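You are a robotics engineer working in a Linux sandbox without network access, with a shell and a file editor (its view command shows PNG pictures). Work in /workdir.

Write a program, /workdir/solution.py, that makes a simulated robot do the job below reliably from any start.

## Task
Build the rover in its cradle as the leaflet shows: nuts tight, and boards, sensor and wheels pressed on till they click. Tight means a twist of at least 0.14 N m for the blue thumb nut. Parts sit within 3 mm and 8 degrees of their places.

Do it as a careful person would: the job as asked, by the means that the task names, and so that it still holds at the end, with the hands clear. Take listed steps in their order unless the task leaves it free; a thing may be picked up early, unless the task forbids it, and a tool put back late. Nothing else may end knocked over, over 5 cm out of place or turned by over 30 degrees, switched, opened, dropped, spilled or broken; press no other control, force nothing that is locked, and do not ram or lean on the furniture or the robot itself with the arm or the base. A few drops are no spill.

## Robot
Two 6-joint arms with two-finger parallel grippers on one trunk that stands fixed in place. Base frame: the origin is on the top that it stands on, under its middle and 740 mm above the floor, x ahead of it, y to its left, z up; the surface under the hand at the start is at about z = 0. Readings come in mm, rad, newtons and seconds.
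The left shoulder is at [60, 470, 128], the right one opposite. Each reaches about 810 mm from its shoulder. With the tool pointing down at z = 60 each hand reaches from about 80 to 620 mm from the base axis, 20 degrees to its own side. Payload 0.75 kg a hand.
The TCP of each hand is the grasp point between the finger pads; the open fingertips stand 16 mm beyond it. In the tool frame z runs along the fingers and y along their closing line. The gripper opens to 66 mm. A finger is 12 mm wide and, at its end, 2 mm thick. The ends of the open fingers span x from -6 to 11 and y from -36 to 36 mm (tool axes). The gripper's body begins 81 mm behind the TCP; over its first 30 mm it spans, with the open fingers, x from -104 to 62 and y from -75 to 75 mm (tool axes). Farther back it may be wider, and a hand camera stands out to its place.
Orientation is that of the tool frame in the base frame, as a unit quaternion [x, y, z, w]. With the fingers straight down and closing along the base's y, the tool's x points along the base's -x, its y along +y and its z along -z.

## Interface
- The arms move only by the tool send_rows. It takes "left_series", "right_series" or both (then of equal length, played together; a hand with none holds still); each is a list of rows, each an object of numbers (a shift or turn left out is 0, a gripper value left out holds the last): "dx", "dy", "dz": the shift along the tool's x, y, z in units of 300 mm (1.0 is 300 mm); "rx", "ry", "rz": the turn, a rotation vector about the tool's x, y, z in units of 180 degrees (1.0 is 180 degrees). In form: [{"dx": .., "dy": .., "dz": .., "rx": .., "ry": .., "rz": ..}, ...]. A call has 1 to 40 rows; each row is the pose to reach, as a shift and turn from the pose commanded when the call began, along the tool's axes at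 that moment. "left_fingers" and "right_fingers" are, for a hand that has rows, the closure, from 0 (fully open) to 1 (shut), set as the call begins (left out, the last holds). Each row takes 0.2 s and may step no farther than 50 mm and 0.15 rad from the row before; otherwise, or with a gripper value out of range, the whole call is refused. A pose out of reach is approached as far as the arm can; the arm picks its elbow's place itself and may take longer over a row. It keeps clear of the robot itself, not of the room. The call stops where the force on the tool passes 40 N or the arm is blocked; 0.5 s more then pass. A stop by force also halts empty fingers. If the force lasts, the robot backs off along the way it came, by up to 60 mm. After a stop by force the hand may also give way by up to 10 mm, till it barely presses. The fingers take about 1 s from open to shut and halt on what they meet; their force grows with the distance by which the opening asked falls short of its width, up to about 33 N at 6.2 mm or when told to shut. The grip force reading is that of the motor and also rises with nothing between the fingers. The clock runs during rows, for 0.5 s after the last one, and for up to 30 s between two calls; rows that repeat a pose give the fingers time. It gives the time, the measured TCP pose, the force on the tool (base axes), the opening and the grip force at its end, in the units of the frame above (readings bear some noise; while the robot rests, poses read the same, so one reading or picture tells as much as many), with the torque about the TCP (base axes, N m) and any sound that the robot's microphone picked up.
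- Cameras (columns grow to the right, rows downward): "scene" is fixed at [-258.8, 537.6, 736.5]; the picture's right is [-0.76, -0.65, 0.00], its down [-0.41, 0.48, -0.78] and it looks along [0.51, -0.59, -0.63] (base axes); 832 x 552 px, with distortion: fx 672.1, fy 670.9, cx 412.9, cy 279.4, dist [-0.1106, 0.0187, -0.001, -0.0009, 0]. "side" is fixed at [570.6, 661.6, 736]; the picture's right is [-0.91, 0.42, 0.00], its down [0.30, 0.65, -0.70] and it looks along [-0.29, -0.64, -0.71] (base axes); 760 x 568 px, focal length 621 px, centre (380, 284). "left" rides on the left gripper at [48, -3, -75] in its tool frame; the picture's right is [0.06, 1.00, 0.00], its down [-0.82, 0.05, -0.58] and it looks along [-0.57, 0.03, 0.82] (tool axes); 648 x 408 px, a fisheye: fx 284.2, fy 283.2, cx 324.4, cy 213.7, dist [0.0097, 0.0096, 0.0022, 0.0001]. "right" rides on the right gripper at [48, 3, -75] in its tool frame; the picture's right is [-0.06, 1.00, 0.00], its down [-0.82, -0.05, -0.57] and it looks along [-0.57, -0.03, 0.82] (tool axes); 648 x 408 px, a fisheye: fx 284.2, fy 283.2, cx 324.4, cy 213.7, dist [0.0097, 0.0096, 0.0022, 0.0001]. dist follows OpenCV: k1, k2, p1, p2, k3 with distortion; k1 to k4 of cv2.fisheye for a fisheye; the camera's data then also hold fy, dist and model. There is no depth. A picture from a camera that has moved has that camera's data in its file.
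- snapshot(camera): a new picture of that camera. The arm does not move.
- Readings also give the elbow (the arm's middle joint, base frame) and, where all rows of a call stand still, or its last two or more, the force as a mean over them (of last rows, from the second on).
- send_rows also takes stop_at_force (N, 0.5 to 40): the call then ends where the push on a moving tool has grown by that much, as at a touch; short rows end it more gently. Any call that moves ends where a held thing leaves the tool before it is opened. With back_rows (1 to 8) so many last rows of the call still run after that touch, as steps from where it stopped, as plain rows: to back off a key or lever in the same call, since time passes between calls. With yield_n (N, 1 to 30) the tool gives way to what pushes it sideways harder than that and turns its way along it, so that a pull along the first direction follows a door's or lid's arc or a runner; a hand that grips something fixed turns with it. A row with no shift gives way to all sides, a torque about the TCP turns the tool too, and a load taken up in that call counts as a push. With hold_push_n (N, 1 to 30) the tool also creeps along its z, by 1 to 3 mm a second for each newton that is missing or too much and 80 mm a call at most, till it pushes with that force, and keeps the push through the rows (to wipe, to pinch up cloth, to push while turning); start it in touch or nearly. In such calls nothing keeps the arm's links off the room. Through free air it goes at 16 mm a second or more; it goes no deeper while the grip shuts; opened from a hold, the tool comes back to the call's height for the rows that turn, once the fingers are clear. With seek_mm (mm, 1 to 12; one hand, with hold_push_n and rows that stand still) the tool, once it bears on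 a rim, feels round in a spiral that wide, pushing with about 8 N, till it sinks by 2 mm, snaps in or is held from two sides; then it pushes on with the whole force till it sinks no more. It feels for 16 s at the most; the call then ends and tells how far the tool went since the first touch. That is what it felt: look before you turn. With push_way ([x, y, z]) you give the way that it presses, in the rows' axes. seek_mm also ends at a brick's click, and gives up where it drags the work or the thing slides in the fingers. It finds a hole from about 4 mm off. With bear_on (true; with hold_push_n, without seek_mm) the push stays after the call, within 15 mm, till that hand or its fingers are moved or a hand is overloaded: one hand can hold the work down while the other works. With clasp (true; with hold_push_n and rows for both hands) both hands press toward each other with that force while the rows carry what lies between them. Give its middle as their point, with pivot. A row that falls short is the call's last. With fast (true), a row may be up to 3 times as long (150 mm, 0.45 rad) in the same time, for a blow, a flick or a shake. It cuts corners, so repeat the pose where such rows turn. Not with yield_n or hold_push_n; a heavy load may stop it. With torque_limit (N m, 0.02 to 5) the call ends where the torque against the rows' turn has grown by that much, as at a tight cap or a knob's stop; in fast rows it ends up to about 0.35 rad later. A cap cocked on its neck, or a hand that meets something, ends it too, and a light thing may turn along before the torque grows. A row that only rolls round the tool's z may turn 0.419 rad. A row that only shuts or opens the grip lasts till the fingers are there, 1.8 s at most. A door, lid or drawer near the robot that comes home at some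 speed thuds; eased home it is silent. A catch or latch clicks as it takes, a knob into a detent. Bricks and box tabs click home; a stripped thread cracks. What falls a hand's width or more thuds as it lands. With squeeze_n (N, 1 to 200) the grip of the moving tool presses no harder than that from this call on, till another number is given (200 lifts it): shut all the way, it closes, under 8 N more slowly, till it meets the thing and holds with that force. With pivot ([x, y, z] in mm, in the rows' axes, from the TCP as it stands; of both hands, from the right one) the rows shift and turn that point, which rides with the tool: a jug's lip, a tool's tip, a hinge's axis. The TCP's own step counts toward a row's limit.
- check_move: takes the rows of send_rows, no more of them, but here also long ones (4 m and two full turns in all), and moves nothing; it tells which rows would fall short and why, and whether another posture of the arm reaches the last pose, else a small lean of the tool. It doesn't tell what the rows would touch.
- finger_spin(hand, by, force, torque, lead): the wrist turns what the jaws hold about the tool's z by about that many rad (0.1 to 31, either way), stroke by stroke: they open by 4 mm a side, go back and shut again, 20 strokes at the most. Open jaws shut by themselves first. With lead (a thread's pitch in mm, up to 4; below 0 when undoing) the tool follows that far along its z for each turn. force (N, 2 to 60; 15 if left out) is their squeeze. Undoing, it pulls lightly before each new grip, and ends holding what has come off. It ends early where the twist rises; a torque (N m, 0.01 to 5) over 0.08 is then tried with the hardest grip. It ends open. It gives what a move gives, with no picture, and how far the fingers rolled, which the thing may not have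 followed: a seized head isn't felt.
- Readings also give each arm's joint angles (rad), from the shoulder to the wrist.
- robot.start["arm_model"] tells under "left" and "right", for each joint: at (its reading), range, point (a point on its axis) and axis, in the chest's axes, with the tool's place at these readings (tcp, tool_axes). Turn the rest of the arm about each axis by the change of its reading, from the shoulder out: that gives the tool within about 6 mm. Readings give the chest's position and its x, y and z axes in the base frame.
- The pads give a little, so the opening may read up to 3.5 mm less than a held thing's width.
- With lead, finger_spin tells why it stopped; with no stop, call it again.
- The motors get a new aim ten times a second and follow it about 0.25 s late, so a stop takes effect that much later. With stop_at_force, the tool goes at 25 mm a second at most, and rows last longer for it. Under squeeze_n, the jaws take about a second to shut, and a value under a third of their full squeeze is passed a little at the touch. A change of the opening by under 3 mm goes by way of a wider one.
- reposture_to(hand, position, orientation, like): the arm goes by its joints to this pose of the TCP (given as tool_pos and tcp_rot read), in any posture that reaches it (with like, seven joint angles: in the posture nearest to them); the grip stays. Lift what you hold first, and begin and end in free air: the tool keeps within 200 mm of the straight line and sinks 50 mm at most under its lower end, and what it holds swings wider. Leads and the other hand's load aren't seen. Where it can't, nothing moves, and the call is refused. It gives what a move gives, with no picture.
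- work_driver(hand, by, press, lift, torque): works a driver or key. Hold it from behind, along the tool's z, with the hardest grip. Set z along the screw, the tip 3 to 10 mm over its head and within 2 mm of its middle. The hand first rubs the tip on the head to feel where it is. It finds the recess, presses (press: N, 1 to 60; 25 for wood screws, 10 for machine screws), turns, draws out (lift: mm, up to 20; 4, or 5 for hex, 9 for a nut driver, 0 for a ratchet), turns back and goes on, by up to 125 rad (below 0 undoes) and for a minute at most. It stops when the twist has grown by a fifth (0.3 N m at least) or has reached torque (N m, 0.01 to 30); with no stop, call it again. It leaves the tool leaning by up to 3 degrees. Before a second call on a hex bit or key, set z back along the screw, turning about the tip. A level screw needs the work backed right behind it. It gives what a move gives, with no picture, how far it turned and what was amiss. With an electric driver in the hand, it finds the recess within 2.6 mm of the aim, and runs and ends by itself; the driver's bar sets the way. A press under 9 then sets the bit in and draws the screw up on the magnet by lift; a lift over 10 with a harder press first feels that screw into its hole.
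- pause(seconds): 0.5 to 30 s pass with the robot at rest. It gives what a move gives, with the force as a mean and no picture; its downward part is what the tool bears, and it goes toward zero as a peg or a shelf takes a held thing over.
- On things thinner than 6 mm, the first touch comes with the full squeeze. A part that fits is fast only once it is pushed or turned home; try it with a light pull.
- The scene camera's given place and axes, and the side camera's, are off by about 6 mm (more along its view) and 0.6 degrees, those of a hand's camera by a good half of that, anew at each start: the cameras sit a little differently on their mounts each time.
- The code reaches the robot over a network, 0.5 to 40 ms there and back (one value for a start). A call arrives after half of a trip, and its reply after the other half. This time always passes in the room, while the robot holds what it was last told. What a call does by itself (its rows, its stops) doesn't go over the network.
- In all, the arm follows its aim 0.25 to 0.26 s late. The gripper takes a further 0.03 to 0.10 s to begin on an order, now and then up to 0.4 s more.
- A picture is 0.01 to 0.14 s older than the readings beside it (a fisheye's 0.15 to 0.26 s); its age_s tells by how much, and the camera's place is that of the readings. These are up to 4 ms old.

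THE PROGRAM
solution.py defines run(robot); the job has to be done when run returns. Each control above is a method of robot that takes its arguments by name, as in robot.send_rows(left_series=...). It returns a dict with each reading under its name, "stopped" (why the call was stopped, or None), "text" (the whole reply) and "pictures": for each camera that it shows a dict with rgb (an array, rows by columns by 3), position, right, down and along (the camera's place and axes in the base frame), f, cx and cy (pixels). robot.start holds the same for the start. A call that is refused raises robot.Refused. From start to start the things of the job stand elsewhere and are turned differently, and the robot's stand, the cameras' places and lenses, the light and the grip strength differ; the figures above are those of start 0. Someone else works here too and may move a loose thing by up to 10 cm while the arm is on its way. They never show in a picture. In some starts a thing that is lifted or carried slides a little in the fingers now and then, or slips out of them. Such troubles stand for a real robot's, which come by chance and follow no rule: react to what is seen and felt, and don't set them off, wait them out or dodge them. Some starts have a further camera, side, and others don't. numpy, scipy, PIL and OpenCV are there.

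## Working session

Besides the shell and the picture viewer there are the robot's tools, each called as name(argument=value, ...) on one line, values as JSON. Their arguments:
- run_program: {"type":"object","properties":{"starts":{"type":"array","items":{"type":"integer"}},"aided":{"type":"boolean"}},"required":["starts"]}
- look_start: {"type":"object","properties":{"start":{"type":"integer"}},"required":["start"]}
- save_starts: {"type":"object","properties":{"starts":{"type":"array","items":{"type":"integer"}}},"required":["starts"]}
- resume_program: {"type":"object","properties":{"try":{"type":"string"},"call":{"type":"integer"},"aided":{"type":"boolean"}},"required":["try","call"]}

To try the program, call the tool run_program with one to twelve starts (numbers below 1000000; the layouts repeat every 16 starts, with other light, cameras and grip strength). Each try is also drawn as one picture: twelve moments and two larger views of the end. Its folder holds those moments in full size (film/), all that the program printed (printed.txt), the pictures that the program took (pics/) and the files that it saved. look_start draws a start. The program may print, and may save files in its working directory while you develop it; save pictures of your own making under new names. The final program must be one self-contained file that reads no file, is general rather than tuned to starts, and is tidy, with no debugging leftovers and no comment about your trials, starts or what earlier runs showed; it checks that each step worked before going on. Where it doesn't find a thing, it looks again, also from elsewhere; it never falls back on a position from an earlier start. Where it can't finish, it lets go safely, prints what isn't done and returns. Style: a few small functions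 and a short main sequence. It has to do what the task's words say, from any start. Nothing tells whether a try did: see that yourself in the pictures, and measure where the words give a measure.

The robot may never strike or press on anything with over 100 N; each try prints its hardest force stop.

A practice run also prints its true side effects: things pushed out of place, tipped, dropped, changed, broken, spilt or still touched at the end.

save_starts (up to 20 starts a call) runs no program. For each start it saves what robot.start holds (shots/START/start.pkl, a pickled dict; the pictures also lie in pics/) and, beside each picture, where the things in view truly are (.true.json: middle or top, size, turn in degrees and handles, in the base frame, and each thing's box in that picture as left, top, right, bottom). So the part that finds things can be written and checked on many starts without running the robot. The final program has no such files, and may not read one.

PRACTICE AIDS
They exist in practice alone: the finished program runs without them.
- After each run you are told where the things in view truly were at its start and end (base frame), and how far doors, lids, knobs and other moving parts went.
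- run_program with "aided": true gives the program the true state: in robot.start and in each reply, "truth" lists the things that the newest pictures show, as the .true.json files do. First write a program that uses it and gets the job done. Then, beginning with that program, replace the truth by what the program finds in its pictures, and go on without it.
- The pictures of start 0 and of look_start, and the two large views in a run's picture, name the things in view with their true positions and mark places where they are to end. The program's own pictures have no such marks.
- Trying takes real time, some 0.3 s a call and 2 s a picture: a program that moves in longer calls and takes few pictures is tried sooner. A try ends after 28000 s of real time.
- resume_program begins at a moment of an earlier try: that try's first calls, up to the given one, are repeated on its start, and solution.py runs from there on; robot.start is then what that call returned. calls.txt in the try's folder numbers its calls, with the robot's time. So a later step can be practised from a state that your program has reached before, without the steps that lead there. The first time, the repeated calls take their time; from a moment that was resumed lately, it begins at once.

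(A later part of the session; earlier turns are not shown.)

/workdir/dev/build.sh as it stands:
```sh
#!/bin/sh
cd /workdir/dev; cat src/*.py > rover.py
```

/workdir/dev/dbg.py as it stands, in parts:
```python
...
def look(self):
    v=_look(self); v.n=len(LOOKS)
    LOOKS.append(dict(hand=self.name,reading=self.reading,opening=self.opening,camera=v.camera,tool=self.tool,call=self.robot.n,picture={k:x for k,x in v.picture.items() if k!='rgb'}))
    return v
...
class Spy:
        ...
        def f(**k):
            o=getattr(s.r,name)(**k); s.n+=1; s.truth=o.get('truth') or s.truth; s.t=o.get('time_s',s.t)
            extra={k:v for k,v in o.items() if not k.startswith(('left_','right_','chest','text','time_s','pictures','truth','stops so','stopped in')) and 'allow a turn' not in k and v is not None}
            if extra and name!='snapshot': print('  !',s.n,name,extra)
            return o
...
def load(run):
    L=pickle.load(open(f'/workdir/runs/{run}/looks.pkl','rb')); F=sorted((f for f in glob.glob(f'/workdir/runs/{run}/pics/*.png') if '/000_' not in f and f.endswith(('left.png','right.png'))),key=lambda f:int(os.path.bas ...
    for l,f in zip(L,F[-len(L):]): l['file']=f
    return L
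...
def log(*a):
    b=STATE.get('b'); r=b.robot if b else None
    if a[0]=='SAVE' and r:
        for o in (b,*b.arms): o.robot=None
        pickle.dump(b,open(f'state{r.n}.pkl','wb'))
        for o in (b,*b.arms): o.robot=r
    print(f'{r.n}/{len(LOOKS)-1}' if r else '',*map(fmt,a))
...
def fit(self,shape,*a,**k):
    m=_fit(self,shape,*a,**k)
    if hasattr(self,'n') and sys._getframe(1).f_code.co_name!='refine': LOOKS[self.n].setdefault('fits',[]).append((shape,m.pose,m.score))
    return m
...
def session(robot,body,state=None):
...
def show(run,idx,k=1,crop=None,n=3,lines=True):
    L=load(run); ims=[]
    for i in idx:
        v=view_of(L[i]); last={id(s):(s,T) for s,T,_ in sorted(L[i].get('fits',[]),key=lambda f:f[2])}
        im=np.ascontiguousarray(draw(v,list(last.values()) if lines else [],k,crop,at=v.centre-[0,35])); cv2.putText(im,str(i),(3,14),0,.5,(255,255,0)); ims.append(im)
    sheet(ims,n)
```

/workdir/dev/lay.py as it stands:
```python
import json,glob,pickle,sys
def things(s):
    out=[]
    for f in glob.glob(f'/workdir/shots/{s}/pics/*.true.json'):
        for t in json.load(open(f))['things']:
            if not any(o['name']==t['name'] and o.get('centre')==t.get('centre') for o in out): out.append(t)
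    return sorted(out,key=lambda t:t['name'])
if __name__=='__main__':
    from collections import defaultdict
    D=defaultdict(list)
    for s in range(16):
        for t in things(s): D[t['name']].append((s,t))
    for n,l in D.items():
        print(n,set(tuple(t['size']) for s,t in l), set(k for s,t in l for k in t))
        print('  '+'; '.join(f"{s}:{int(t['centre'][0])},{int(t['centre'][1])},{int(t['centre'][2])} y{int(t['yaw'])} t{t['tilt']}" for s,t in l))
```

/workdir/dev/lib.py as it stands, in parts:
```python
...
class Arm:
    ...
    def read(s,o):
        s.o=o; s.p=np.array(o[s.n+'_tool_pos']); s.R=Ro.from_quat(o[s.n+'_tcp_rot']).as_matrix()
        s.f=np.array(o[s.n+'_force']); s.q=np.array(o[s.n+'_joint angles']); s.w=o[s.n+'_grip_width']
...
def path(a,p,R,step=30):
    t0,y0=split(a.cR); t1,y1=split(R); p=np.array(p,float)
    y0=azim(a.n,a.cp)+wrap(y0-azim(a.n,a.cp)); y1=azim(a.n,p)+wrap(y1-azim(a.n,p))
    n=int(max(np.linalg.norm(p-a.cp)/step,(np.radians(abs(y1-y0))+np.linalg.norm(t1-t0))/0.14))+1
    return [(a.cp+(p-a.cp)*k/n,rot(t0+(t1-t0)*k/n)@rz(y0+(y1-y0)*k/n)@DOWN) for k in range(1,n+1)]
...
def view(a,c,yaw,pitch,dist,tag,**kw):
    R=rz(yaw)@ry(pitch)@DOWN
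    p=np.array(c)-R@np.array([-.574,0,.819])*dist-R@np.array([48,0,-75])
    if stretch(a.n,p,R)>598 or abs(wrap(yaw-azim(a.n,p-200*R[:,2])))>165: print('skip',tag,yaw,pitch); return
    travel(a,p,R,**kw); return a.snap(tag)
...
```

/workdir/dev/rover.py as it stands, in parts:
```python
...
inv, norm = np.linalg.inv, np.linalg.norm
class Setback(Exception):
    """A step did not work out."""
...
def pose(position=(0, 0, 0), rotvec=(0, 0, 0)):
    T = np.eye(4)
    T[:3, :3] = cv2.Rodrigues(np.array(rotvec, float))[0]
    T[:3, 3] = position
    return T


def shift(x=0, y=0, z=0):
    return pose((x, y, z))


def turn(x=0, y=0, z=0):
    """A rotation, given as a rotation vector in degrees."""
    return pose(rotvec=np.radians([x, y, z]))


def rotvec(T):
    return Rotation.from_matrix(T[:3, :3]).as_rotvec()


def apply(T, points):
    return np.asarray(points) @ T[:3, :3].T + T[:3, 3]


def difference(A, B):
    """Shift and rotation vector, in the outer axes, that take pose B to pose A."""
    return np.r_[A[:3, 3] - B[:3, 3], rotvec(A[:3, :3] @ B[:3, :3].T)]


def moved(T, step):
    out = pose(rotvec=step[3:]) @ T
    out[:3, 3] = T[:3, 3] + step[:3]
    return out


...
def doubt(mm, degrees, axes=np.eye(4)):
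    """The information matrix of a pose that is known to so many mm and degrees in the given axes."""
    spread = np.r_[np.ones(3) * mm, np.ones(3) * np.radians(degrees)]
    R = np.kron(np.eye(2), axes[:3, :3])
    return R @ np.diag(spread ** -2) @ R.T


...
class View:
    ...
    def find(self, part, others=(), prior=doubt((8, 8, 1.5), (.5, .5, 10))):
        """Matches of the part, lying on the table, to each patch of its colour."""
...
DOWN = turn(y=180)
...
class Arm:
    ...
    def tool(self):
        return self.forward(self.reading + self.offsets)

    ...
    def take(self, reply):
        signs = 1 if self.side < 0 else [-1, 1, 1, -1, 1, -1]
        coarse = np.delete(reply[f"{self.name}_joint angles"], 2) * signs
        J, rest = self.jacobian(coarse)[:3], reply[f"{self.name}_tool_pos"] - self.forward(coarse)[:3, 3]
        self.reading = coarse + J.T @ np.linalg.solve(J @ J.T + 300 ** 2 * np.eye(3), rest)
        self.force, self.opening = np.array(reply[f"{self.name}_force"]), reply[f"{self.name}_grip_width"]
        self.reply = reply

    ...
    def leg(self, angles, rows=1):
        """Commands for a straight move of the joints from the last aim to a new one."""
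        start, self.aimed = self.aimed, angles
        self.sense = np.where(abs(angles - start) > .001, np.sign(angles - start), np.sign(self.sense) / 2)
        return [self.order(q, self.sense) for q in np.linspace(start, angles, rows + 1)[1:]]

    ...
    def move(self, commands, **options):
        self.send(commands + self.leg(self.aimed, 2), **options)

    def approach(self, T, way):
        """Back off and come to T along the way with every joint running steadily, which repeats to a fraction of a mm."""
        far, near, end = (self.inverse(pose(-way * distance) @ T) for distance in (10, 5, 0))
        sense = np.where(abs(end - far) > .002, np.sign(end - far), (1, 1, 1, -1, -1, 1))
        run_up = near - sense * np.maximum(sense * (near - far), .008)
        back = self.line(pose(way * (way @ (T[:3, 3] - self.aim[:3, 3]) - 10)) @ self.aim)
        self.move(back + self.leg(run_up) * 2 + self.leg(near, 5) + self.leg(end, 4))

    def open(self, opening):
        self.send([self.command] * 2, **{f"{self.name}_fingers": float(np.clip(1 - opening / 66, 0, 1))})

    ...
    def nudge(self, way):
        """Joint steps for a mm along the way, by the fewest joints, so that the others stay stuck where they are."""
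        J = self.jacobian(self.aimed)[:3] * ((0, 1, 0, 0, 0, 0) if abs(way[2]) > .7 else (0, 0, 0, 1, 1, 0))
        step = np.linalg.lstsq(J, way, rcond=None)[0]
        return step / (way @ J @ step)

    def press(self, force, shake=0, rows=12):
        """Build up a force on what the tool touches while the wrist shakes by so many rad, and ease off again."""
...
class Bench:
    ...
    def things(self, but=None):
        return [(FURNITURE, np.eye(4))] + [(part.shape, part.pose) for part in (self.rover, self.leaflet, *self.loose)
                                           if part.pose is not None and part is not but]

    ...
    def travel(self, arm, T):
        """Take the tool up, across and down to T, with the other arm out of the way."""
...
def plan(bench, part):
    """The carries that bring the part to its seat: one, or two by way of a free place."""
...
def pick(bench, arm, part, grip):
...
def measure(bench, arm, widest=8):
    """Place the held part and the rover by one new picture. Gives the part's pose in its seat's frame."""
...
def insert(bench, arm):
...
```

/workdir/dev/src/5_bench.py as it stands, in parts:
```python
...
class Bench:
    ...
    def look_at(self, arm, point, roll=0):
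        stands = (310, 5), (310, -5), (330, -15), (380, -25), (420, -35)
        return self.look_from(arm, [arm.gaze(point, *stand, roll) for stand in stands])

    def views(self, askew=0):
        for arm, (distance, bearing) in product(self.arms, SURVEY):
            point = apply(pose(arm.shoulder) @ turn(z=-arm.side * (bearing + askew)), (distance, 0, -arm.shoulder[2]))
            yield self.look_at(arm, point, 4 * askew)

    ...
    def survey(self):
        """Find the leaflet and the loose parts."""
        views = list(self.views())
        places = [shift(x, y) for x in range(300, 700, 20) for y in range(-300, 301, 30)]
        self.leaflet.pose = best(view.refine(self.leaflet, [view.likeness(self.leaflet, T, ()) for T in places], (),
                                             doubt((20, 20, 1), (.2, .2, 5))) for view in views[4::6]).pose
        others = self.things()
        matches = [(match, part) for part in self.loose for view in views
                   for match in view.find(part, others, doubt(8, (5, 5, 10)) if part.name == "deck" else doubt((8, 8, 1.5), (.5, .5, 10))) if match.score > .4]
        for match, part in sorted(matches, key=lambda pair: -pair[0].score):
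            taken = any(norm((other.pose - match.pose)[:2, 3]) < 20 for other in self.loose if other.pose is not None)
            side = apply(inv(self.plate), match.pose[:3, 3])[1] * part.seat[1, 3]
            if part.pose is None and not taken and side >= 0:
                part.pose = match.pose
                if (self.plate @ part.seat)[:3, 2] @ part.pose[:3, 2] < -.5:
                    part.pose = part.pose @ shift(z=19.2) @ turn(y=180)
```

```bash
cd /workdir; cat runs/018_start3/log.txt
```

```text
66/30 SAVE
66/30 leaflet [511.9 17.2 0.3]
66/30 right motor [86.1 -91.9 -2.5]
66/30 left motor [245.6 197.7 -2.8]
66/30 battery [401.8 112.9 -4.7]
66/30 front sleeve [304.3 -130.6 0.7]
66/30 rear sleeve [115.9 -226.8 0.1]
66/30 deck [403.9 316.2 15.6]
66/30 front nut [188.9 -248.6 -1.6]
66/30 rear nut [28.8 -353.8 -1.9]
66/30 sensor [382.3 -303.7 -0.9]
66/30 controller [182.8 -146.0 0.2]
66/30 shield [285.0 -372.6 -1.0]
66/30 right wheel [341.6 -195.2 26.6]
66/30 left wheel [344.3 170.2 26.7]
66/30 right motor right 12.53 0 [0.0 -0.0 180.0]
72/32 pick [0.2 0.0 -0.0 0.5 -0.7 -0.0] [-0.5 -0.5 -0.4 -0.3 0.3 -0.1]
74/32 closed [0.3 0.5 0.6 0.4 -0.7 0.0] 17.40
75/32 SAVE
77/33 miss [2.2 -0.9 24.4 0.0 -0.4 0.4] 0.76 0.92 [0.3 0.1 -0.6 -0.0 0.1 -0.1] [0.6 -0.3 1.9]
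79/34 miss [1.7 0.1 12.3 0.3 -0.2 -0.1] 0.75 0.90 [0.4 0.0 -0.7 0.1 -0.0 -0.0] [-1.7 -2.7 -0.3]
81/35 miss [-0.3 0.3 8.4 -0.0 0.2 -0.1] 0.74 0.94 [0.6 0.1 -0.8 0.0 -0.1 -0.0] [2.6 1.7 0.9]
82/35 dipped
83/36 miss [-0.5 -0.5 3.5 -0.5 0.3 0.1] 0.66 0.90 [0.6 0.1 -0.8 0.0 -0.1 0.1] [-3.3 -6.1 -1.0]
85/36 pressed
86/37 miss [-0.4 -0.4 -0.3 -0.5 0.5 0.0] 0.61 0.92 [0.7 -0.0 -1.0 0.2 -0.1 0.1] [-1.5 -2.1 1.9]
89/38 SAVE
89/38 left motor left 10.23 0 [0.0 -0.0 180.0]
95/40 pick [0.7 -1.2 0.2 -0.2 -0.5 -0.3] [-1.1 0.9 -1.4 0.2 0.1 0.2]
97/41 pick [-1.2 0.0 -0.6 -0.3 -0.3 0.1] [-0.3 0.9 -0.7 0.1 -0.0 0.1]
99/42 pick [-0.1 -0.9 0.5 -0.1 -0.1 -0.1] [-0.2 2.0 -1.1 0.3 -0.1 0.1]
101/42 closed [0.1 -0.5 0.1 -0.2 -0.3 -0.1] 17.40
102/42 SAVE
104/43 miss [1.0 -0.3 23.4 -0.4 0.3 -0.5] 0.75 0.89 [0.1 0.0 -0.1 -0.0 -0.1 0.1] [1.8 -2.9 1.5]
106/44 miss [-1.3 1.1 11.0 0.3 0.5 0.1] 0.75 0.88 [0.2 -0.0 -0.1 0.2 -0.3 0.1] [-0.3 -0.7 0.3]
108/45 miss [1.1 -1.7 9.6 -0.4 -0.5 -0.1] 0.65 0.87 [0.4 0.0 -0.4 -0.1 0.1 0.0] [-1.5 3.4 0.5]
110/46 miss [0.3 0.7 8.7 0.3 0.1 -0.1] 0.76 0.85 [0.1 -0.0 -0.1 0.2 -0.2 0.1] [-3.1 3.4 0.3]
112/47 miss [0.1 -0.1 8.9 -0.1 -0.4 -0.0] 0.71 0.86 [0.4 -0.0 -0.4 0.1 0.1 0.1] [-2.8 2.7 0.5]
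113/47 dipped
114/48 miss [-0.5 0.2 1.4 0.5 0.3 -0.8] 0.66 0.85 [0.4 -0.1 -0.3 0.1 -0.0 0.1] [-3.4 4.1 -1.5]
116/48 pressed
117/49 miss [-0.4 0.0 -0.5 0.1 0.3 -0.8] 0.65 0.84 [0.4 0.1 -0.5 -0.4 -0.1 -0.0] [-2.5 4.3 0.7]
120/50 SAVE
120/50 battery left 13.06 0 [0.0 -0.0 0.0]
125/52 pick [1.4 -0.6 -1.0 -0.7 1.0 -0.4] [-0.9 0.7 -0.4 0.0 0.1 0.2]
127/53 pick [-1.3 0.0 0.3 -0.2 0.6 -0.1] [0.5 0.5 -0.6 0.1 -0.0 0.2]
129/54 pick [0.4 -0.1 0.2 0.1 -0.4 -0.0] [-0.1 0.9 -0.6 0.0 0.1 0.3]
131/54 closed [0.9 -0.5 -0.0 0.1 -0.3 0.6] 33.30
132/54 SAVE
134/55 miss [-3.3 -3.0 22.2 -0.9 0.5 -1.2] 0.91 0.79 [0.4 -0.2 -1.5 0.9 0.6 0.7] [2.1 -4.7 1.5]
136/56 miss [-0.1 -0.7 7.5 0.4 1.3 -0.1] 0.84 0.84 [-0.7 -0.0 -0.8 0.3 1.8 0.7] [3.1 -6.7 0.9]
138/57 miss [0.3 0.3 7.4 -0.1 0.1 -0.1] 0.83 0.82 [-0.5 -0.1 -0.9 0.4 1.8 0.6] [3.2 -6.0 -0.1]
139/57 dipped
140/58 miss [-0.8 2.3 4.5 0.5 0.5 -0.2] 0.83 0.84 [-0.5 -0.1 -1.0 0.5 1.9 0.6] [-3.8 6.6 0.4]
142/58 shaken
143/59 miss [0.4 0.5 -0.9 0.5 0.7 -0.2] 0.79 0.83 [-0.2 0.1 -1.5 0.1 2.1 0.6] [-0.7 1.1 0.4]
145/59 pressed
146/60 miss [0.6 0.5 -1.2 0.5 0.1 -0.3] 0.81 0.84 [-0.3 0.0 -1.5 0.1 1.5 0.6] [-3.3 5.8 0.4]
149/61 SAVE
149/61 front sleeve right 9.46 0 [0.0 -0.0 0.0]
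155/63 pick [0.8 -1.0 -0.8 0.2 0.1 -0.8] [-0.2 0.7 -0.6 0.0 -0.1 0.3]
157/64 pick [0.6 1.9 -0.3 0.4 0.1 0.4] [-0.6 -1.6 -0.7 -0.2 0.2 0.1]
159/65 pick [0.4 -0.9 -0.6 -0.4 0.4 0.0] [-0.9 -0.6 -0.5 -0.1 0.2 0.0]
161/65 closed [0.5 0.0 -0.2 -0.3 0.3 0.1] 11.50
162/65 SAVE
164/66 miss [-1.3 2.4 54.1 0.7 -0.7 0.2] 0.73 0.93 [0.6 0.1 -0.0 -0.3 0.1 0.0] [1.5 3.8 2.0]
166/67 miss [1.2 -0.6 41.8 0.1 0.0 -0.1] 0.68 0.94 [0.7 0.1 -0.1 -0.3 0.2 0.1] [0.7 0.7 1.0]
168/68 miss [0.6 0.4 40.0 -0.1 0.3 -0.0] 0.72 0.95 [0.7 0.1 -0.1 -0.2 0.3 0.0] [0.1 -0.8 4.9]
170/69 miss [0.0 0.4 40.1 0.0 -0.1 -0.1] 0.71 0.94 [0.8 0.1 -0.2 -0.0 0.3 0.0] [1.6 1.1 5.9]
171/69 dipped
172/70 miss [0.1 0.8 40.1 -0.1 -0.2 -0.0] 0.70 0.94 [0.8 0.0 -0.2 0.0 0.4 0.0] [-2.6 -6.3 7.9]
174/70 shaken
175/71 miss [-2.1 -0.9 30.7 -0.9 0.2 -0.3] 0.77 0.93 [0.7 0.0 -0.3 0.1 0.2 0.1] [-2.6 -8.0 -1.8]
177/72 miss [-2.0 -0.8 23.8 -0.8 0.1 -0.3] 0.75 0.93 [0.7 0.0 -0.3 0.1 0.2 0.1] [-1.9 -4.5 0.1]
179/73 miss [-2.0 -0.2 15.5 -0.6 0.6 -0.3] 0.70 0.94 [0.7 0.0 -0.2 0.1 0.6 0.0] [-0.5 -0.5 1.1]
181/74 miss [-1.3 -0.2 6.2 -1.0 0.4 -0.3] 0.67 0.89 [0.6 0.0 -0.1 0.2 0.5 0.0] [-0.3 -2.3 0.8]
183/75 miss [-1.7 0.1 2.2 -0.9 0.5 -0.4] 0.74 0.91 [0.6 0.0 -0.1 0.2 0.5 0.0] [-1.8 -3.8 0.6]
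185/75 pressed
186/76 miss [-1.7 0.0 2.1 -0.9 0.4 -0.7] 0.69 0.92 [0.5 0.0 -0.1 0.2 0.2 0.0] [1.2 1.4 1.7]
189/77 SAVE
189/77 rear sleeve right 9.57 0 [0.0 -0.0 0.0]
194/79 pick [1.4 0.5 -0.8 0.4 0.1 -0.5] [-0.9 -0.5 -0.5 -0.3 0.0 0.2]
196/80 pick [0.9 0.1 -0.0 -0.3 0.3 0.1] [-1.3 -0.5 -1.2 -0.0 -0.0 0.1]
198/80 closed [0.5 1.0 -0.2 -0.1 0.4 0.1] 11.50
199/80 SAVE
201/81 miss [1.9 -0.1 52.4 0.0 0.3 0.4] 0.65 0.77 [-0.0 -0.0 -0.0 0.1 -0.1 0.1] [0.3 0.3 -2.1]
203/82 miss [0.9 -0.2 42.1 0.2 0.2 -0.0] 0.68 0.74 [0.1 0.0 -0.1 -0.0 0.1 0.1] [0.5 0.8 0.1]
205/83 miss [-0.4 0.3 38.4 0.1 -0.2 0.0] 0.67 0.74 [0.1 0.1 -0.3 -0.1 -0.1 0.0] [1.5 2.4 0.8]
206/83 dipped
207/84 miss [-0.9 -0.3 31.7 -0.4 -0.2 0.1] 0.68 0.72 [0.1 0.1 -0.3 -0.1 -0.1 0.0] [0.4 -0.5 0.3]
209/85 miss [-1.4 -0.1 23.9 -0.5 0.2 0.1] 0.79 0.70 [0.1 0.1 -0.2 -0.1 0.0 0.0] [-2.2 -3.5 -0.2]
211/86 miss [-1.4 -0.4 17.1 -0.5 0.3 0.2] 0.71 0.68 [0.0 0.1 -0.0 -0.1 0.3 0.0] [-4.4 -7.7 -1.3]
213/87 miss [-1.3 -0.4 6.3 -0.7 0.3 0.2] 0.63 0.67 [0.0 0.1 -0.1 -0.0 0.5 0.0] [-2.3 -3.3 -0.2]
215/88 miss [-1.4 -0.1 1.8 -0.7 -0.4 0.1] 0.67 0.67 [-0.0 0.1 0.0 0.2 -0.2 0.0] [6.7 10.3 4.1]
217/88 pressed
218/89 miss [-1.4 -0.4 1.8 -0.5 -0.0 -0.2] 0.64 0.64 [0.1 0.1 -0.1 -0.0 0.1 0.0] [1.0 0.2 2.3]
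221/90 SAVE
221/90 deck left 9.72 0 [0.0 -10.0 0.0]
227/92 pick [1.2 -0.2 0.4 -0.2 -0.1 -0.4] [-1.4 0.1 -0.4 0.2 0.2 0.3]
229/93 pick [-1.7 -0.5 0.3 0.2 0.1 0.1] [0.6 0.6 -0.7 -0.0 0.0 0.2]
231/94 pick [1.1 -0.7 0.2 -0.3 0.1 -0.0] [-0.7 1.3 -0.9 0.3 -0.0 0.3]
233/95 pick [1.0 0.4 -0.1 0.1 -0.3 0.1] [-1.4 0.8 -0.6 0.3 0.3 0.2]
235/95 closed [0.9 0.6 -0.1 0.1 -0.5 -0.0] 54.80
236/95 SAVE
238/96 miss [-0.9 -1.9 29.5 -0.3 -0.3 -0.6] 0.91 0.91 [-1.1 0.0 0.2 -0.1 -0.3 0.2] [1.6 -5.3 0.9]
240/97 miss [0.1 -1.0 18.5 -0.2 -0.0 -0.0] 0.91 0.88 [-1.1 0.0 0.2 -0.1 -0.3 0.2] [2.3 -4.2 2.0]
242/98 miss [-1.3 -0.2 16.1 0.1 0.2 0.1] 0.91 0.90 [-1.1 0.0 0.2 -0.1 -0.3 0.2] [-0.2 0.2 0.0]
244/99 miss [0.2 0.3 13.6 -0.1 0.1 -0.1] 0.91 0.91 [-1.1 0.0 0.2 -0.1 -0.3 0.2] [3.0 -5.0 2.1]
245/99 dipped
246/100 miss [-0.6 0.4 11.2 0.3 0.4 -0.1] 0.90 0.89 [-1.1 0.0 0.1 -0.0 -0.3 0.2] [1.3 -2.1 1.0]
248/101 miss [0.3 -0.3 3.4 0.1 0.2 -0.4] 0.88 0.85 [-1.1 0.0 0.1 -0.1 -0.3 0.2] [1.5 -4.6 1.1]
250/101 pressed
251/102 miss [-0.7 0.0 0.3 0.2 0.1 -0.1] 0.86 0.83 [-1.1 0.0 0.1 0.0 -1.0 0.2] [-3.1 6.0 -0.4]
254/103 SAVE
real 347 cpu 41
```

View /workdir/runs/018_start3/film.png

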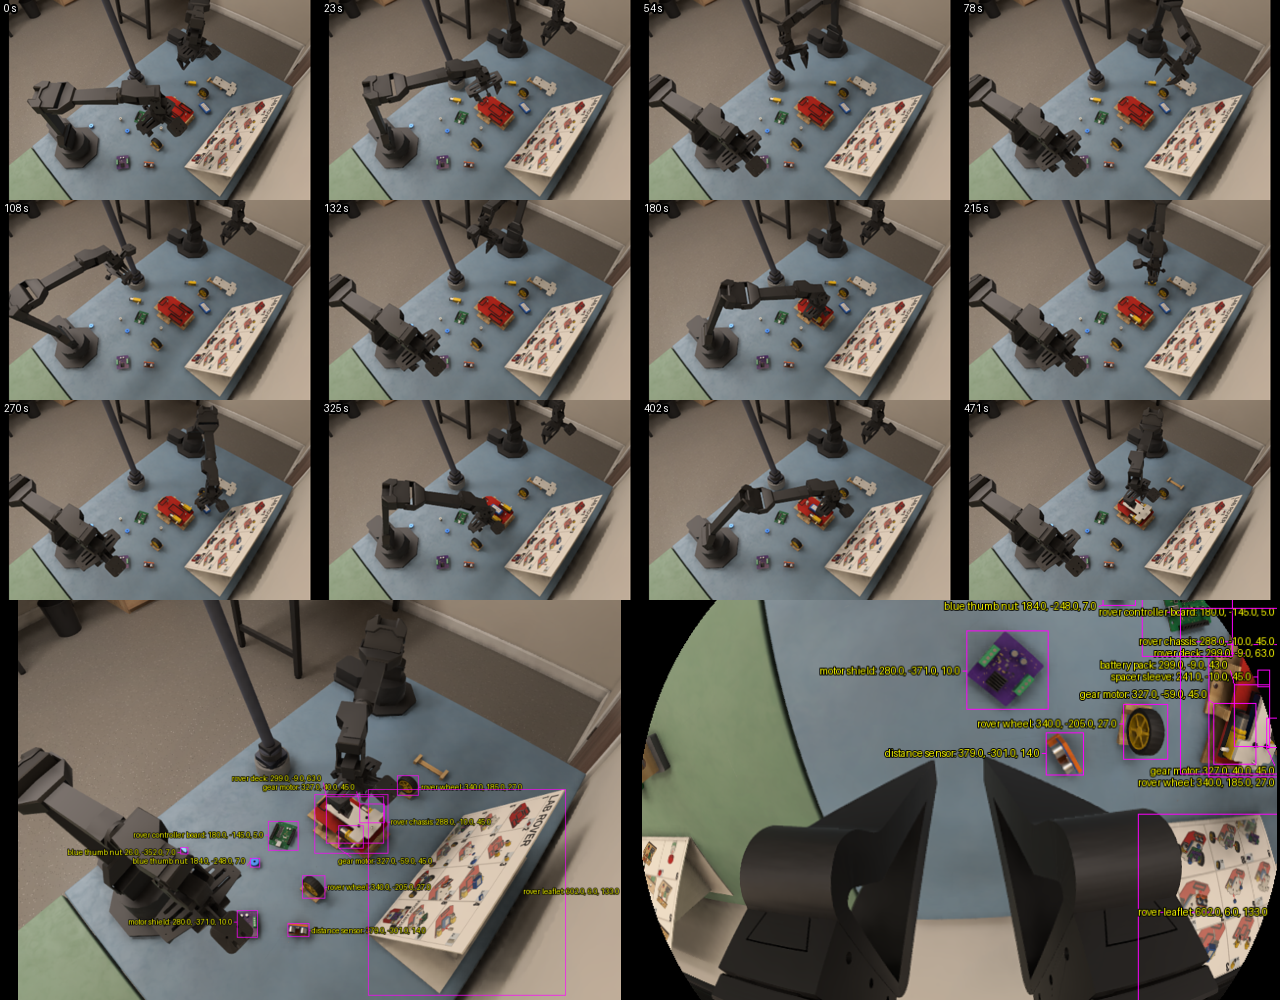

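```bash
cd /workdir/dev; python3 -c "
from dbg import *
show('018_start3',[35,57,69,76,99,103],2,(330,260),2)
"; tail -5 ../runs/018_start3/calls.txt | cut -c1-300; ls ../runs/018_start3 ../runs/018_start3/film
```

```text
250 467.7 s send_rows
251 467.7 s snapshot
252 469.0 s send_rows
253 471.2 s send_rows
254 471.2 s snapshot
../runs/018_start3:
calls.txt
film
film.png
log.txt
looks.pkl
pics
printed.txt
solution.py
state102.pkl
state120.pkl
state132.pkl
state149.pkl
state162.pkl
state189.pkl
state199.pkl
state221.pkl
state236.pkl
state254.pkl
state66.pkl
state75.pkl
state89.pkl

../runs/018_start3/film:
00_0s.png
01_23s.png
02_54s.png
03_78s.png
04_108s.png
05_132s.png
06_180s.png
07_215s.png
08_270s.png
09_325s.png
10_402s.png
11_471s.png
```

View /workdir/dev/m.png

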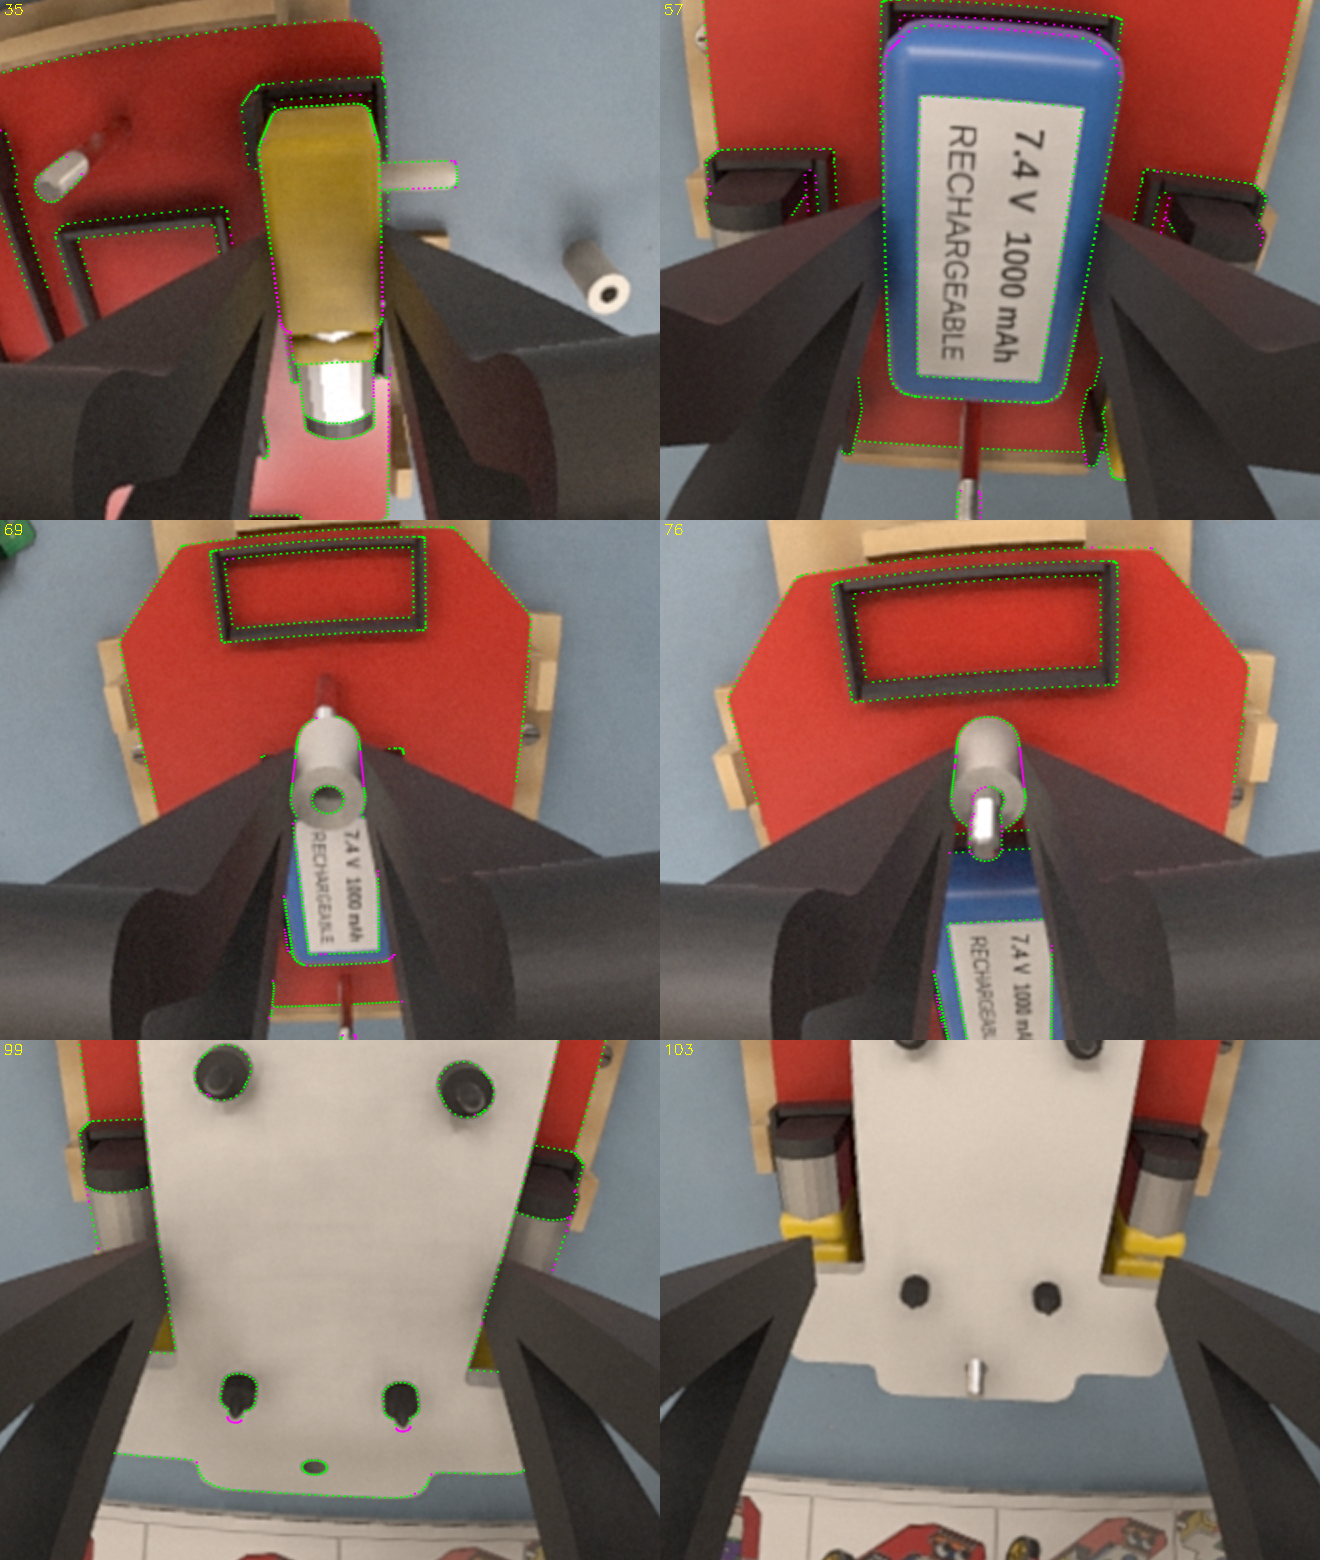

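```bash
cd /workdir
cat > solution.py <<'E'
import sys; sys.path.insert(0,'/workdir/dev')
from dbg import *
def servo(bench,arm):
    part = arm.part
    way = -(bench.plate @ part.seat)[:3, 2]
    def above(gap):
        return bench.rover.pose @ part.seat @ shift(z=part.travel + gap) @ inv(arm.hold)
    bench.travel(arm, above(15))
    measure(bench, arm, 16)
    bias, gap = np.zeros(6), 5
    for attempt in range(12):
        arm.approach(moved(above(gap), bias), way)
        miss = measure(bench, arm)
        bias, gap = bias + (difference(arm.aim, arm.tool) - bias) * (.7 if attempt else 1), 2
        if norm(miss[:2]) + abs(miss[5]) * part.shape.radii.max() / 2 < .45 + .08 * attempt: break
    arm.move(arm.leg(arm.aimed + arm.nudge(way) * (miss[2] - part.travel + 3.5), 6))
    measure(bench,arm)
    return way
def grab(b,part):
    carry,*more=plan(b,part); log(part.name, carry.arm.name, carry.cost, len(more), rotvec(carry.grip @ DOWN) * 57.3)
    part.pose=carry.source; pick(b,carry.arm,part,carry.grip)
    part.seat = inv(b.plate) @ carry.target @ shift(z=-part.travel)
    return carry.arm
def body(b):
    p=b.loose[0]; a=grab(b,p); way=servo(b,a)
    a.press(5*way,.012); measure(b,a); log('SAVE')
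    for k in range(5):
        o=a.robot.finger_spin(hand=a.name,by=6.28,lead=1.0,force=10); a.take(o); print(o['text'][:900] if k==0 else '')
        v=a.look(); m=v.fit(p.shape,p.pose,doubt(2,2),b.things(p),8); p.pose=m.pose; r=v.fit(b.rover.shape,b.rover.pose,doubt(2,.3),b.things(b.rover),8)
        log(difference(inv(r.pose@p.seat)@m.pose,np.eye(4)),m.score,inv(r.pose@p.seat)[:3]@a.tool[:,3],a.reading[5],o[a.name+'_torque'],o['time_s'])
def run(robot): session(robot,body,('018_start3',254))
E
```

```text
(no output)
```

resume_program(try="018_start3", call=254)

```text
start 3: the program ran to its end; ended at 485 s after 6 calls; force stops 0; side effects: none; picture: runs/019_start3/film.png
truly, at the start (base frame, mm): gear motor middle [236.0, 207.0, 11.0], turned -150.0 degrees; spacer sleeve middle [113.0, -226.0, 11.0], turned -28.0 degrees; gear motor middle [86.0, -98.0, 11.0], turned 31.0 degrees; spacer sleeve middle [302.0, -129.0, 11.0], turned -116.0 degrees; battery pack middle [397.0, 116.0, 9.0], turned -107.0 degrees; rover deck middle [400.0, 319.0, 19.0], turned -81.0 degrees; rover wheel middle [340.0, 185.0, 27.0], turned 0.0 degrees; blue thumb nut middle [26.0, -352.0, 7.0], turned 151.0 degrees; rover wheel middle [340.0, -205.0, 27.0], turned 0.0 degrees; blue thumb nut middle [184.0, -248.0, 7.0], turned -61.0 degrees; rover controller board middle [180.0, -145.0, 5.0], turned -158.0 degrees; motor shield middle [280.0, -371.0, 10.0], turned -132.0 degrees; distance sensor middle [379.0, -301.0, 14.0], turned 35.0 degrees; rover chassis middle [289.0, -10.0, 45.0], turned -90.0 degrees; rover leaflet middle [602.0, 6.0, 133.0], turned -91.0 degrees
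truly, at the end (base frame, mm): gear motor middle [327.0, 40.0, 45.0], turned 175.0 degrees; spacer sleeve middle [357.0, -10.0, 45.0], turned -40.0 degrees; gear motor middle [327.0, -59.0, 45.0], turned 4.0 degrees; spacer sleeve middle [241.0, -10.0, 45.0], turned -114.0 degrees; battery pack middle [299.0, -9.0, 43.0], turned -90.0 degrees; rover deck middle [299.0, -9.0, 63.0], turned -90.0 degrees; rover wheel middle [340.0, 185.0, 27.0], turned 0.0 degrees; blue thumb nut middle [26.0, -352.0, 7.0], turned 151.0 degrees; rover wheel middle [340.0, -205.0, 27.0], turned 0.0 degrees; blue thumb nut middle [218.0, -208.0, 7.0], turned -55.0 degrees; rover controller board middle [180.0, -145.0, 5.0], turned -158.0 degrees; motor shield middle [280.0, -371.0, 10.0], turned -132.0 degrees; distance sensor middle [379.0, -301.0, 14.0], turned 35.0 degrees; rover chassis middle [288.0, -10.0, 45.0], turned -90.0 degrees
```

```bash
cd /workdir; cat runs/019_start3/log.txt
```

```text
254/-1 front nut right 11.75 0 [0.0 -0.0 0.0]
Traceback (most recent call last):
  File "solution.py", line 21, in grab
    part.pose=carry.source; pick(b,carry.arm,part,carry.grip)
                            ~~~~^^^^^^^^^^^^^^^^^^^^^^^^^^^^^
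  File "/workdir/dev/rover.py", line 890, in pick
    sight(bench, arm, part, 8)
    ~~~~~^^^^^^^^^^^^^^^^^^^^^
  File "/workdir/dev/rover.py", line 879, in sight
    raise Setback("it is not where it was")
rover.Setback: it is not where it was
real 8 cpu 1
```

```bash
cd /workdir/dev; python3 -c "
from dbg import *
show('019_start3',[0,1],1,None,2)
for l in load('019_start3'): print([(f[1][:3,3],f[2]) for f in l['fits']])
"
```

```text
[(array([ 187.93, -249.22,   -2.  ]), np.float64(1.0))]
[(array([ 187.93, -249.22,   -2.  ]), np.float64(0.0))]
```

View /workdir/dev/m.png

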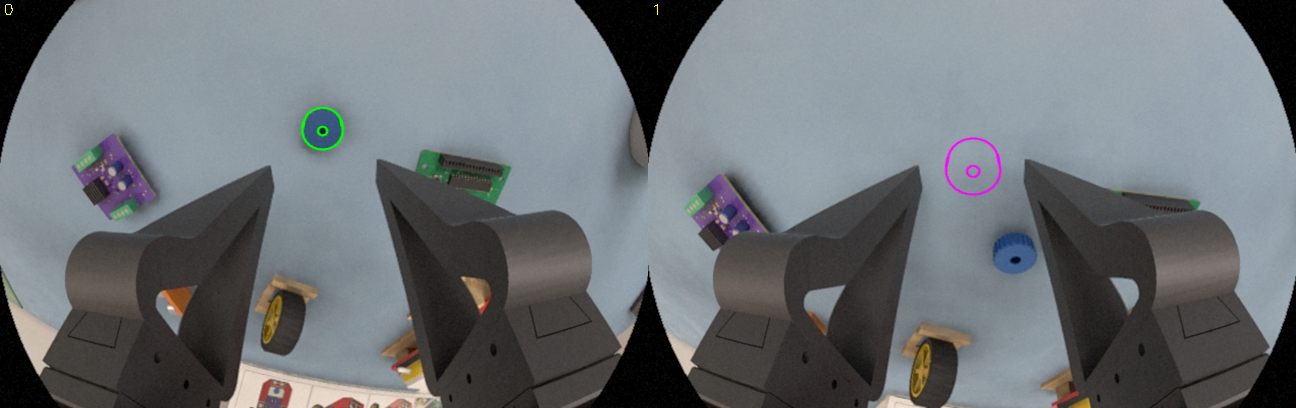

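```bash
cd /workdir; python3 - <<'E'
p='dev/src/5_bench.py'; s=open(p).read()
i=s.index("        others = self.things()\n        matches = [(match, part)")
s=s[:i]+'''        self.spot(self.loose, views)

    def spot(self, parts, views):
        """Give each of the parts the best match in the views that no other part has."""
        others = self.things()
        matches = [(match, part) for part in parts for view in views
                   for match in view.find(part, others, doubt(8, (5, 5, 10)) if part.name == "deck" else doubt((8, 8, 1.5), (.5, .5, 10))) if match.score > .4]
        for match, part in sorted(matches, key=lambda pair: -pair[0].score):
            taken = any(norm((other.pose - match.pose)[:2, 3]) < 20 for other in self.loose if other.pose is not None)
            side = apply(inv(self.plate), match.pose[:3, 3])[1] * part.seat[1, 3]
            if part.pose is None and not taken and (side >= 0 or len(parts) == 1):
                part.pose = match.pose
                if (self.plate @ part.seat)[:3, 2] @ part.pose[:3, 2] < -.5:
                    part.pose = part.pose @ shift(z=19.2) @ turn(y=180)

    def search(self, part):
        """Find a part anew: first around where it was, then all over the table."""
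        last, part.pose = part.pose, None
        if last is not None:
            arm = min(self.arms, key=lambda arm: norm(arm.shoulder - last[:3, 3]))
            self.spot([part], [self.look_at(arm, last[:3, 3] * (1, 1, 0), roll) for roll in (-60, 60)])
        for askew in (0, 15, -15):
            if part.pose is None:
                self.spot([part], list(self.views(askew)))
        if part.pose is None:
            raise Setback("it is nowhere to be seen")


'''
open(p,'w').write(s)
E
dev/build.sh; sed -i 's/p=b.loose\[0\]; a=grab(b,p)/p=b.loose[0]; a=fetch(b,p)/' solution.py; python3 - <<'E'
s=open('/workdir/solution.py').read()
s=s.replace("def body(b):","""def fetch(b,p):
    try: return grab(b,p)
    except Setback as e: log(e); b.search(p); return grab(b,p)
def body(b):""")
i=s.index('def servo'); j=s.index('def body')
open('/workdir/dev/ex.py','w').write('from dbg import *\n'+s[i:j])
open('/workdir/solution.py','w').write(s[:i].replace('dbg','ex')+s[j:])
E
```

```text
(no output)
```

resume_program(try="018_start3", call=254)

```text
start 3: the program ran to its end; ended at 579 s after 35 calls; force stops 0; side effects: rv nut1 is still touched; picture: runs/020_start3/film.png
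truly, at the start (base frame, mm): gear motor middle [236.0, 207.0, 11.0], turned -150.0 degrees; spacer sleeve middle [113.0, -226.0, 11.0], turned -28.0 degrees; gear motor middle [86.0, -98.0, 11.0], turned 31.0 degrees; spacer sleeve middle [302.0, -129.0, 11.0], turned -116.0 degrees; battery pack middle [397.0, 116.0, 9.0], turned -107.0 degrees; rover deck middle [400.0, 319.0, 19.0], turned -81.0 degrees; rover wheel middle [340.0, 185.0, 27.0], turned 0.0 degrees; blue thumb nut middle [26.0, -352.0, 7.0], turned 151.0 degrees; rover wheel middle [340.0, -205.0, 27.0], turned 0.0 degrees; blue thumb nut middle [184.0, -248.0, 7.0], turned -61.0 degrees; rover controller board middle [180.0, -145.0, 5.0], turned -158.0 degrees; motor shield middle [280.0, -371.0, 10.0], turned -132.0 degrees; distance sensor middle [379.0, -301.0, 14.0], turned 35.0 degrees; rover chassis middle [289.0, -10.0, 45.0], turned -90.0 degrees; rover leaflet middle [602.0, 6.0, 133.0], turned -91.0 degrees
truly, at the end (base frame, mm): gear motor middle [327.0, 40.0, 45.0], turned 162.0 degrees; gear motor middle [327.0, -60.0, 45.0], turned -8.0 degrees; rover deck middle [299.0, -10.0, 63.0], turned -90.0 degrees; rover wheel middle [340.0, 185.0, 27.0], turned 0.0 degrees; blue thumb nut middle [26.0, -352.0, 7.0], turned 151.0 degrees; rover wheel middle [340.0, -205.0, 27.0], turned 0.0 degrees; blue thumb nut middle [242.0, -10.0, 72.0], turned -73.0 degrees; rover controller board middle [180.0, -145.0, 5.0], turned -158.0 degrees; motor shield middle [280.0, -371.0, 10.0], turned -132.0 degrees; distance sensor middle [379.0, -301.0, 14.0], turned 35.0 degrees; rover chassis middle [288.0, -10.0, 45.0], turned -90.0 degrees; rover leaflet middle [602.0, 6.0, 133.0], turned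 -91.0 degrees
```

```bash
cd /workdir; cat runs/020_start3/log.txt
```

```text
254/-1 front nut right 11.75 0 [0.0 -0.0 0.0]
260/1 it is not where it was
264/3 front nut right 11.65 0 [0.0 -0.0 0.0]
269/5 pick [1.3 0.6 0.3 0.1 -0.2 -0.6] [-0.4 -1.1 -1.5 -0.1 0.2 0.0]
271/6 pick [1.1 -1.1 -0.4 0.2 -0.2 -1.9] [-1.7 0.0 -1.5 -0.1 0.3 0.0]
273/7 pick [-0.3 0.1 -0.3 0.2 0.0 0.1] [-1.3 -0.3 -1.2 -0.3 0.2 0.2]
275/7 closed [0.0 -0.1 0.3 -0.1 -0.1 0.1] 20.40
278/8 miss [0.7 -0.8 25.7 -0.0 -0.6 0.3] 0.80 0.82 [-0.3 -0.2 0.5 0.1 -0.1 -0.2] [-0.9 -3.9 -0.5]
280/9 miss [0.7 -0.8 14.6 0.1 0.0 -0.2] 0.86 0.82 [-0.2 -0.2 0.3 0.0 0.0 -0.2] [-0.6 -3.4 -0.3]
282/10 miss [0.2 0.3 10.4 -0.0 0.2 0.3] 0.88 0.82 [-0.3 -0.2 0.4 0.1 0.0 -0.2] [0.6 0.2 0.6]
284/11 miss [0.0 -1.2 6.5 -0.5 -0.0 0.3] 0.91 0.82 [-0.3 -0.2 0.4 0.0 -0.2 -0.2] [-0.5 -3.1 -0.1]
287/12 miss [1.2 -0.3 1.7 -0.5 0.5 0.0] 0.93 0.80 [-0.3 -0.2 0.4 -0.2 0.2 -0.1] [-3.2 -5.2 -2.9]
287/12 SAVE
  ! 288 finger_spin {'stopped': 'the arm has no room for the strokes', 'fingers rolled': 3.822, 'strokes': 8}
time_s: 578.8
left_tool_pos: [294.7, 424.4, 219.2]
left_tcp_rot: [0.026, 1.0, 0.01, -0.011]
left_force: [1.3, 0.2, -0.1]
left_torque: [-0.01, -0.03, 0.05]
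left_grip_width: 61.8
left_gripper_force: 0.1
left_joint angles: [0.204, -0.379, 0.0, 1.983, -0.016, 1.564, 0.154]
left_elbow: [6.0, 480.9, 429.1]
right_tool_pos: [240.8, -15.6, 85.4]
right_tcp_rot: [0.811, 0.585, -0.029, -0.007]
right_force: [0.3, 2.4, 2.1]
right_torque: [-0.18, 0.01, 0.1]
right_grip_width: 21.5
right_gripper_force: 8.1
right_joint angles: [1.175, 0.541, 0.0, 1.264, 0.044, 1.379, 3.056]
right_elbow: [139.0, -280.0, 354.0]
chest position: [0.2, -0.1, 128.1]
chest axes: [[1.0, 0.0, 0.0], [0.0, 1.0, 0.0], [0.0, 0.0, 1.0]]
fingers rolled: 3.822
strokes: 8
stopped: the arm has no room for the strokes
Traceback (most recent call last):
  File "/workdir/dev/dbg.py", line 86, in session
    try: body(b)
         ~~~~^^^
  File "solution.py", line 9, in body
    log(difference(inv(r.pose@p.seat)@m.pose,np.eye(4)),m.score,inv(r.pose@p.seat)[:3]@a.tool[:,3],a.reading[5],o[a.name+'_torque'],o['time_s'])
    ~~~^^^^^^^^^^^^^^^^^^^^^^^^^^^^^^^^^^^^^^^^^^^^^^^^^^^^^^^^^^^^^^^^^^^^^^^^^^^^^^^^^^^^^^^^^^^^^^^^^^^^^^^^^^^^^^^^^^^^^^^^^^^^^^^^^^^^^^^^^
  File "/workdir/dev/dbg.py", line 67, in log
    if a[0]=='SAVE' and r:
       ^^^^^^^^^^^^
ValueError: The truth value of an array with more than one element is ambiguous. Use a.any() or a.all()
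real 87 cpu 4
```

```bash
cd /workdir/dev; sed -i "s/if a\[0\]=='SAVE' and r/if isinstance(a[0],str) and a[0]=='SAVE' and r/" dbg.py; python3 -c "
from dbg import *
show('020_start3',[10,11,12,13],3,(200,160),2)
L=load('020_start3')
for l in L[10:]: print(l['reading'],l['tool'][:3,3],[(f[1][:3,3],f[2]) for f in l['fits']])
"
```

```text
[1.18 0.53 1.26 0.04 1.38 0.89] [243.95 -10.58  94.45] [(array([244.23, -10.69,  73.77]), np.float64(0.8768115942028986)), (array([290.42, -10.89,  35.66]), np.float64(0.8212209302325582))]
[1.18 0.53 1.26 0.04 1.38 0.89] [244.09 -11.77  90.57] [(array([244.44, -12.09,  69.94]), np.float64(0.9064748201438849)), (array([290.44, -10.91,  35.78]), np.float64(0.8153153153153153))]
[1.18 0.54 1.26 0.04 1.37 0.89] [245.18 -11.6   85.64] [(array([245.46, -11.96,  65.01]), np.float64(0.9302325581395349)), (array([290.48, -11.89,  35.6 ]), np.float64(0.802130898021309))]
[1.17 0.54 1.26 0.04 1.38 3.06] [243.54 -12.97  85.22] [(array([243.54, -11.98,  64.99]), np.float64(0.9041095890410958)), (array([290.12, -11.05,  35.45]), np.float64(0.7743362831858407))]
```

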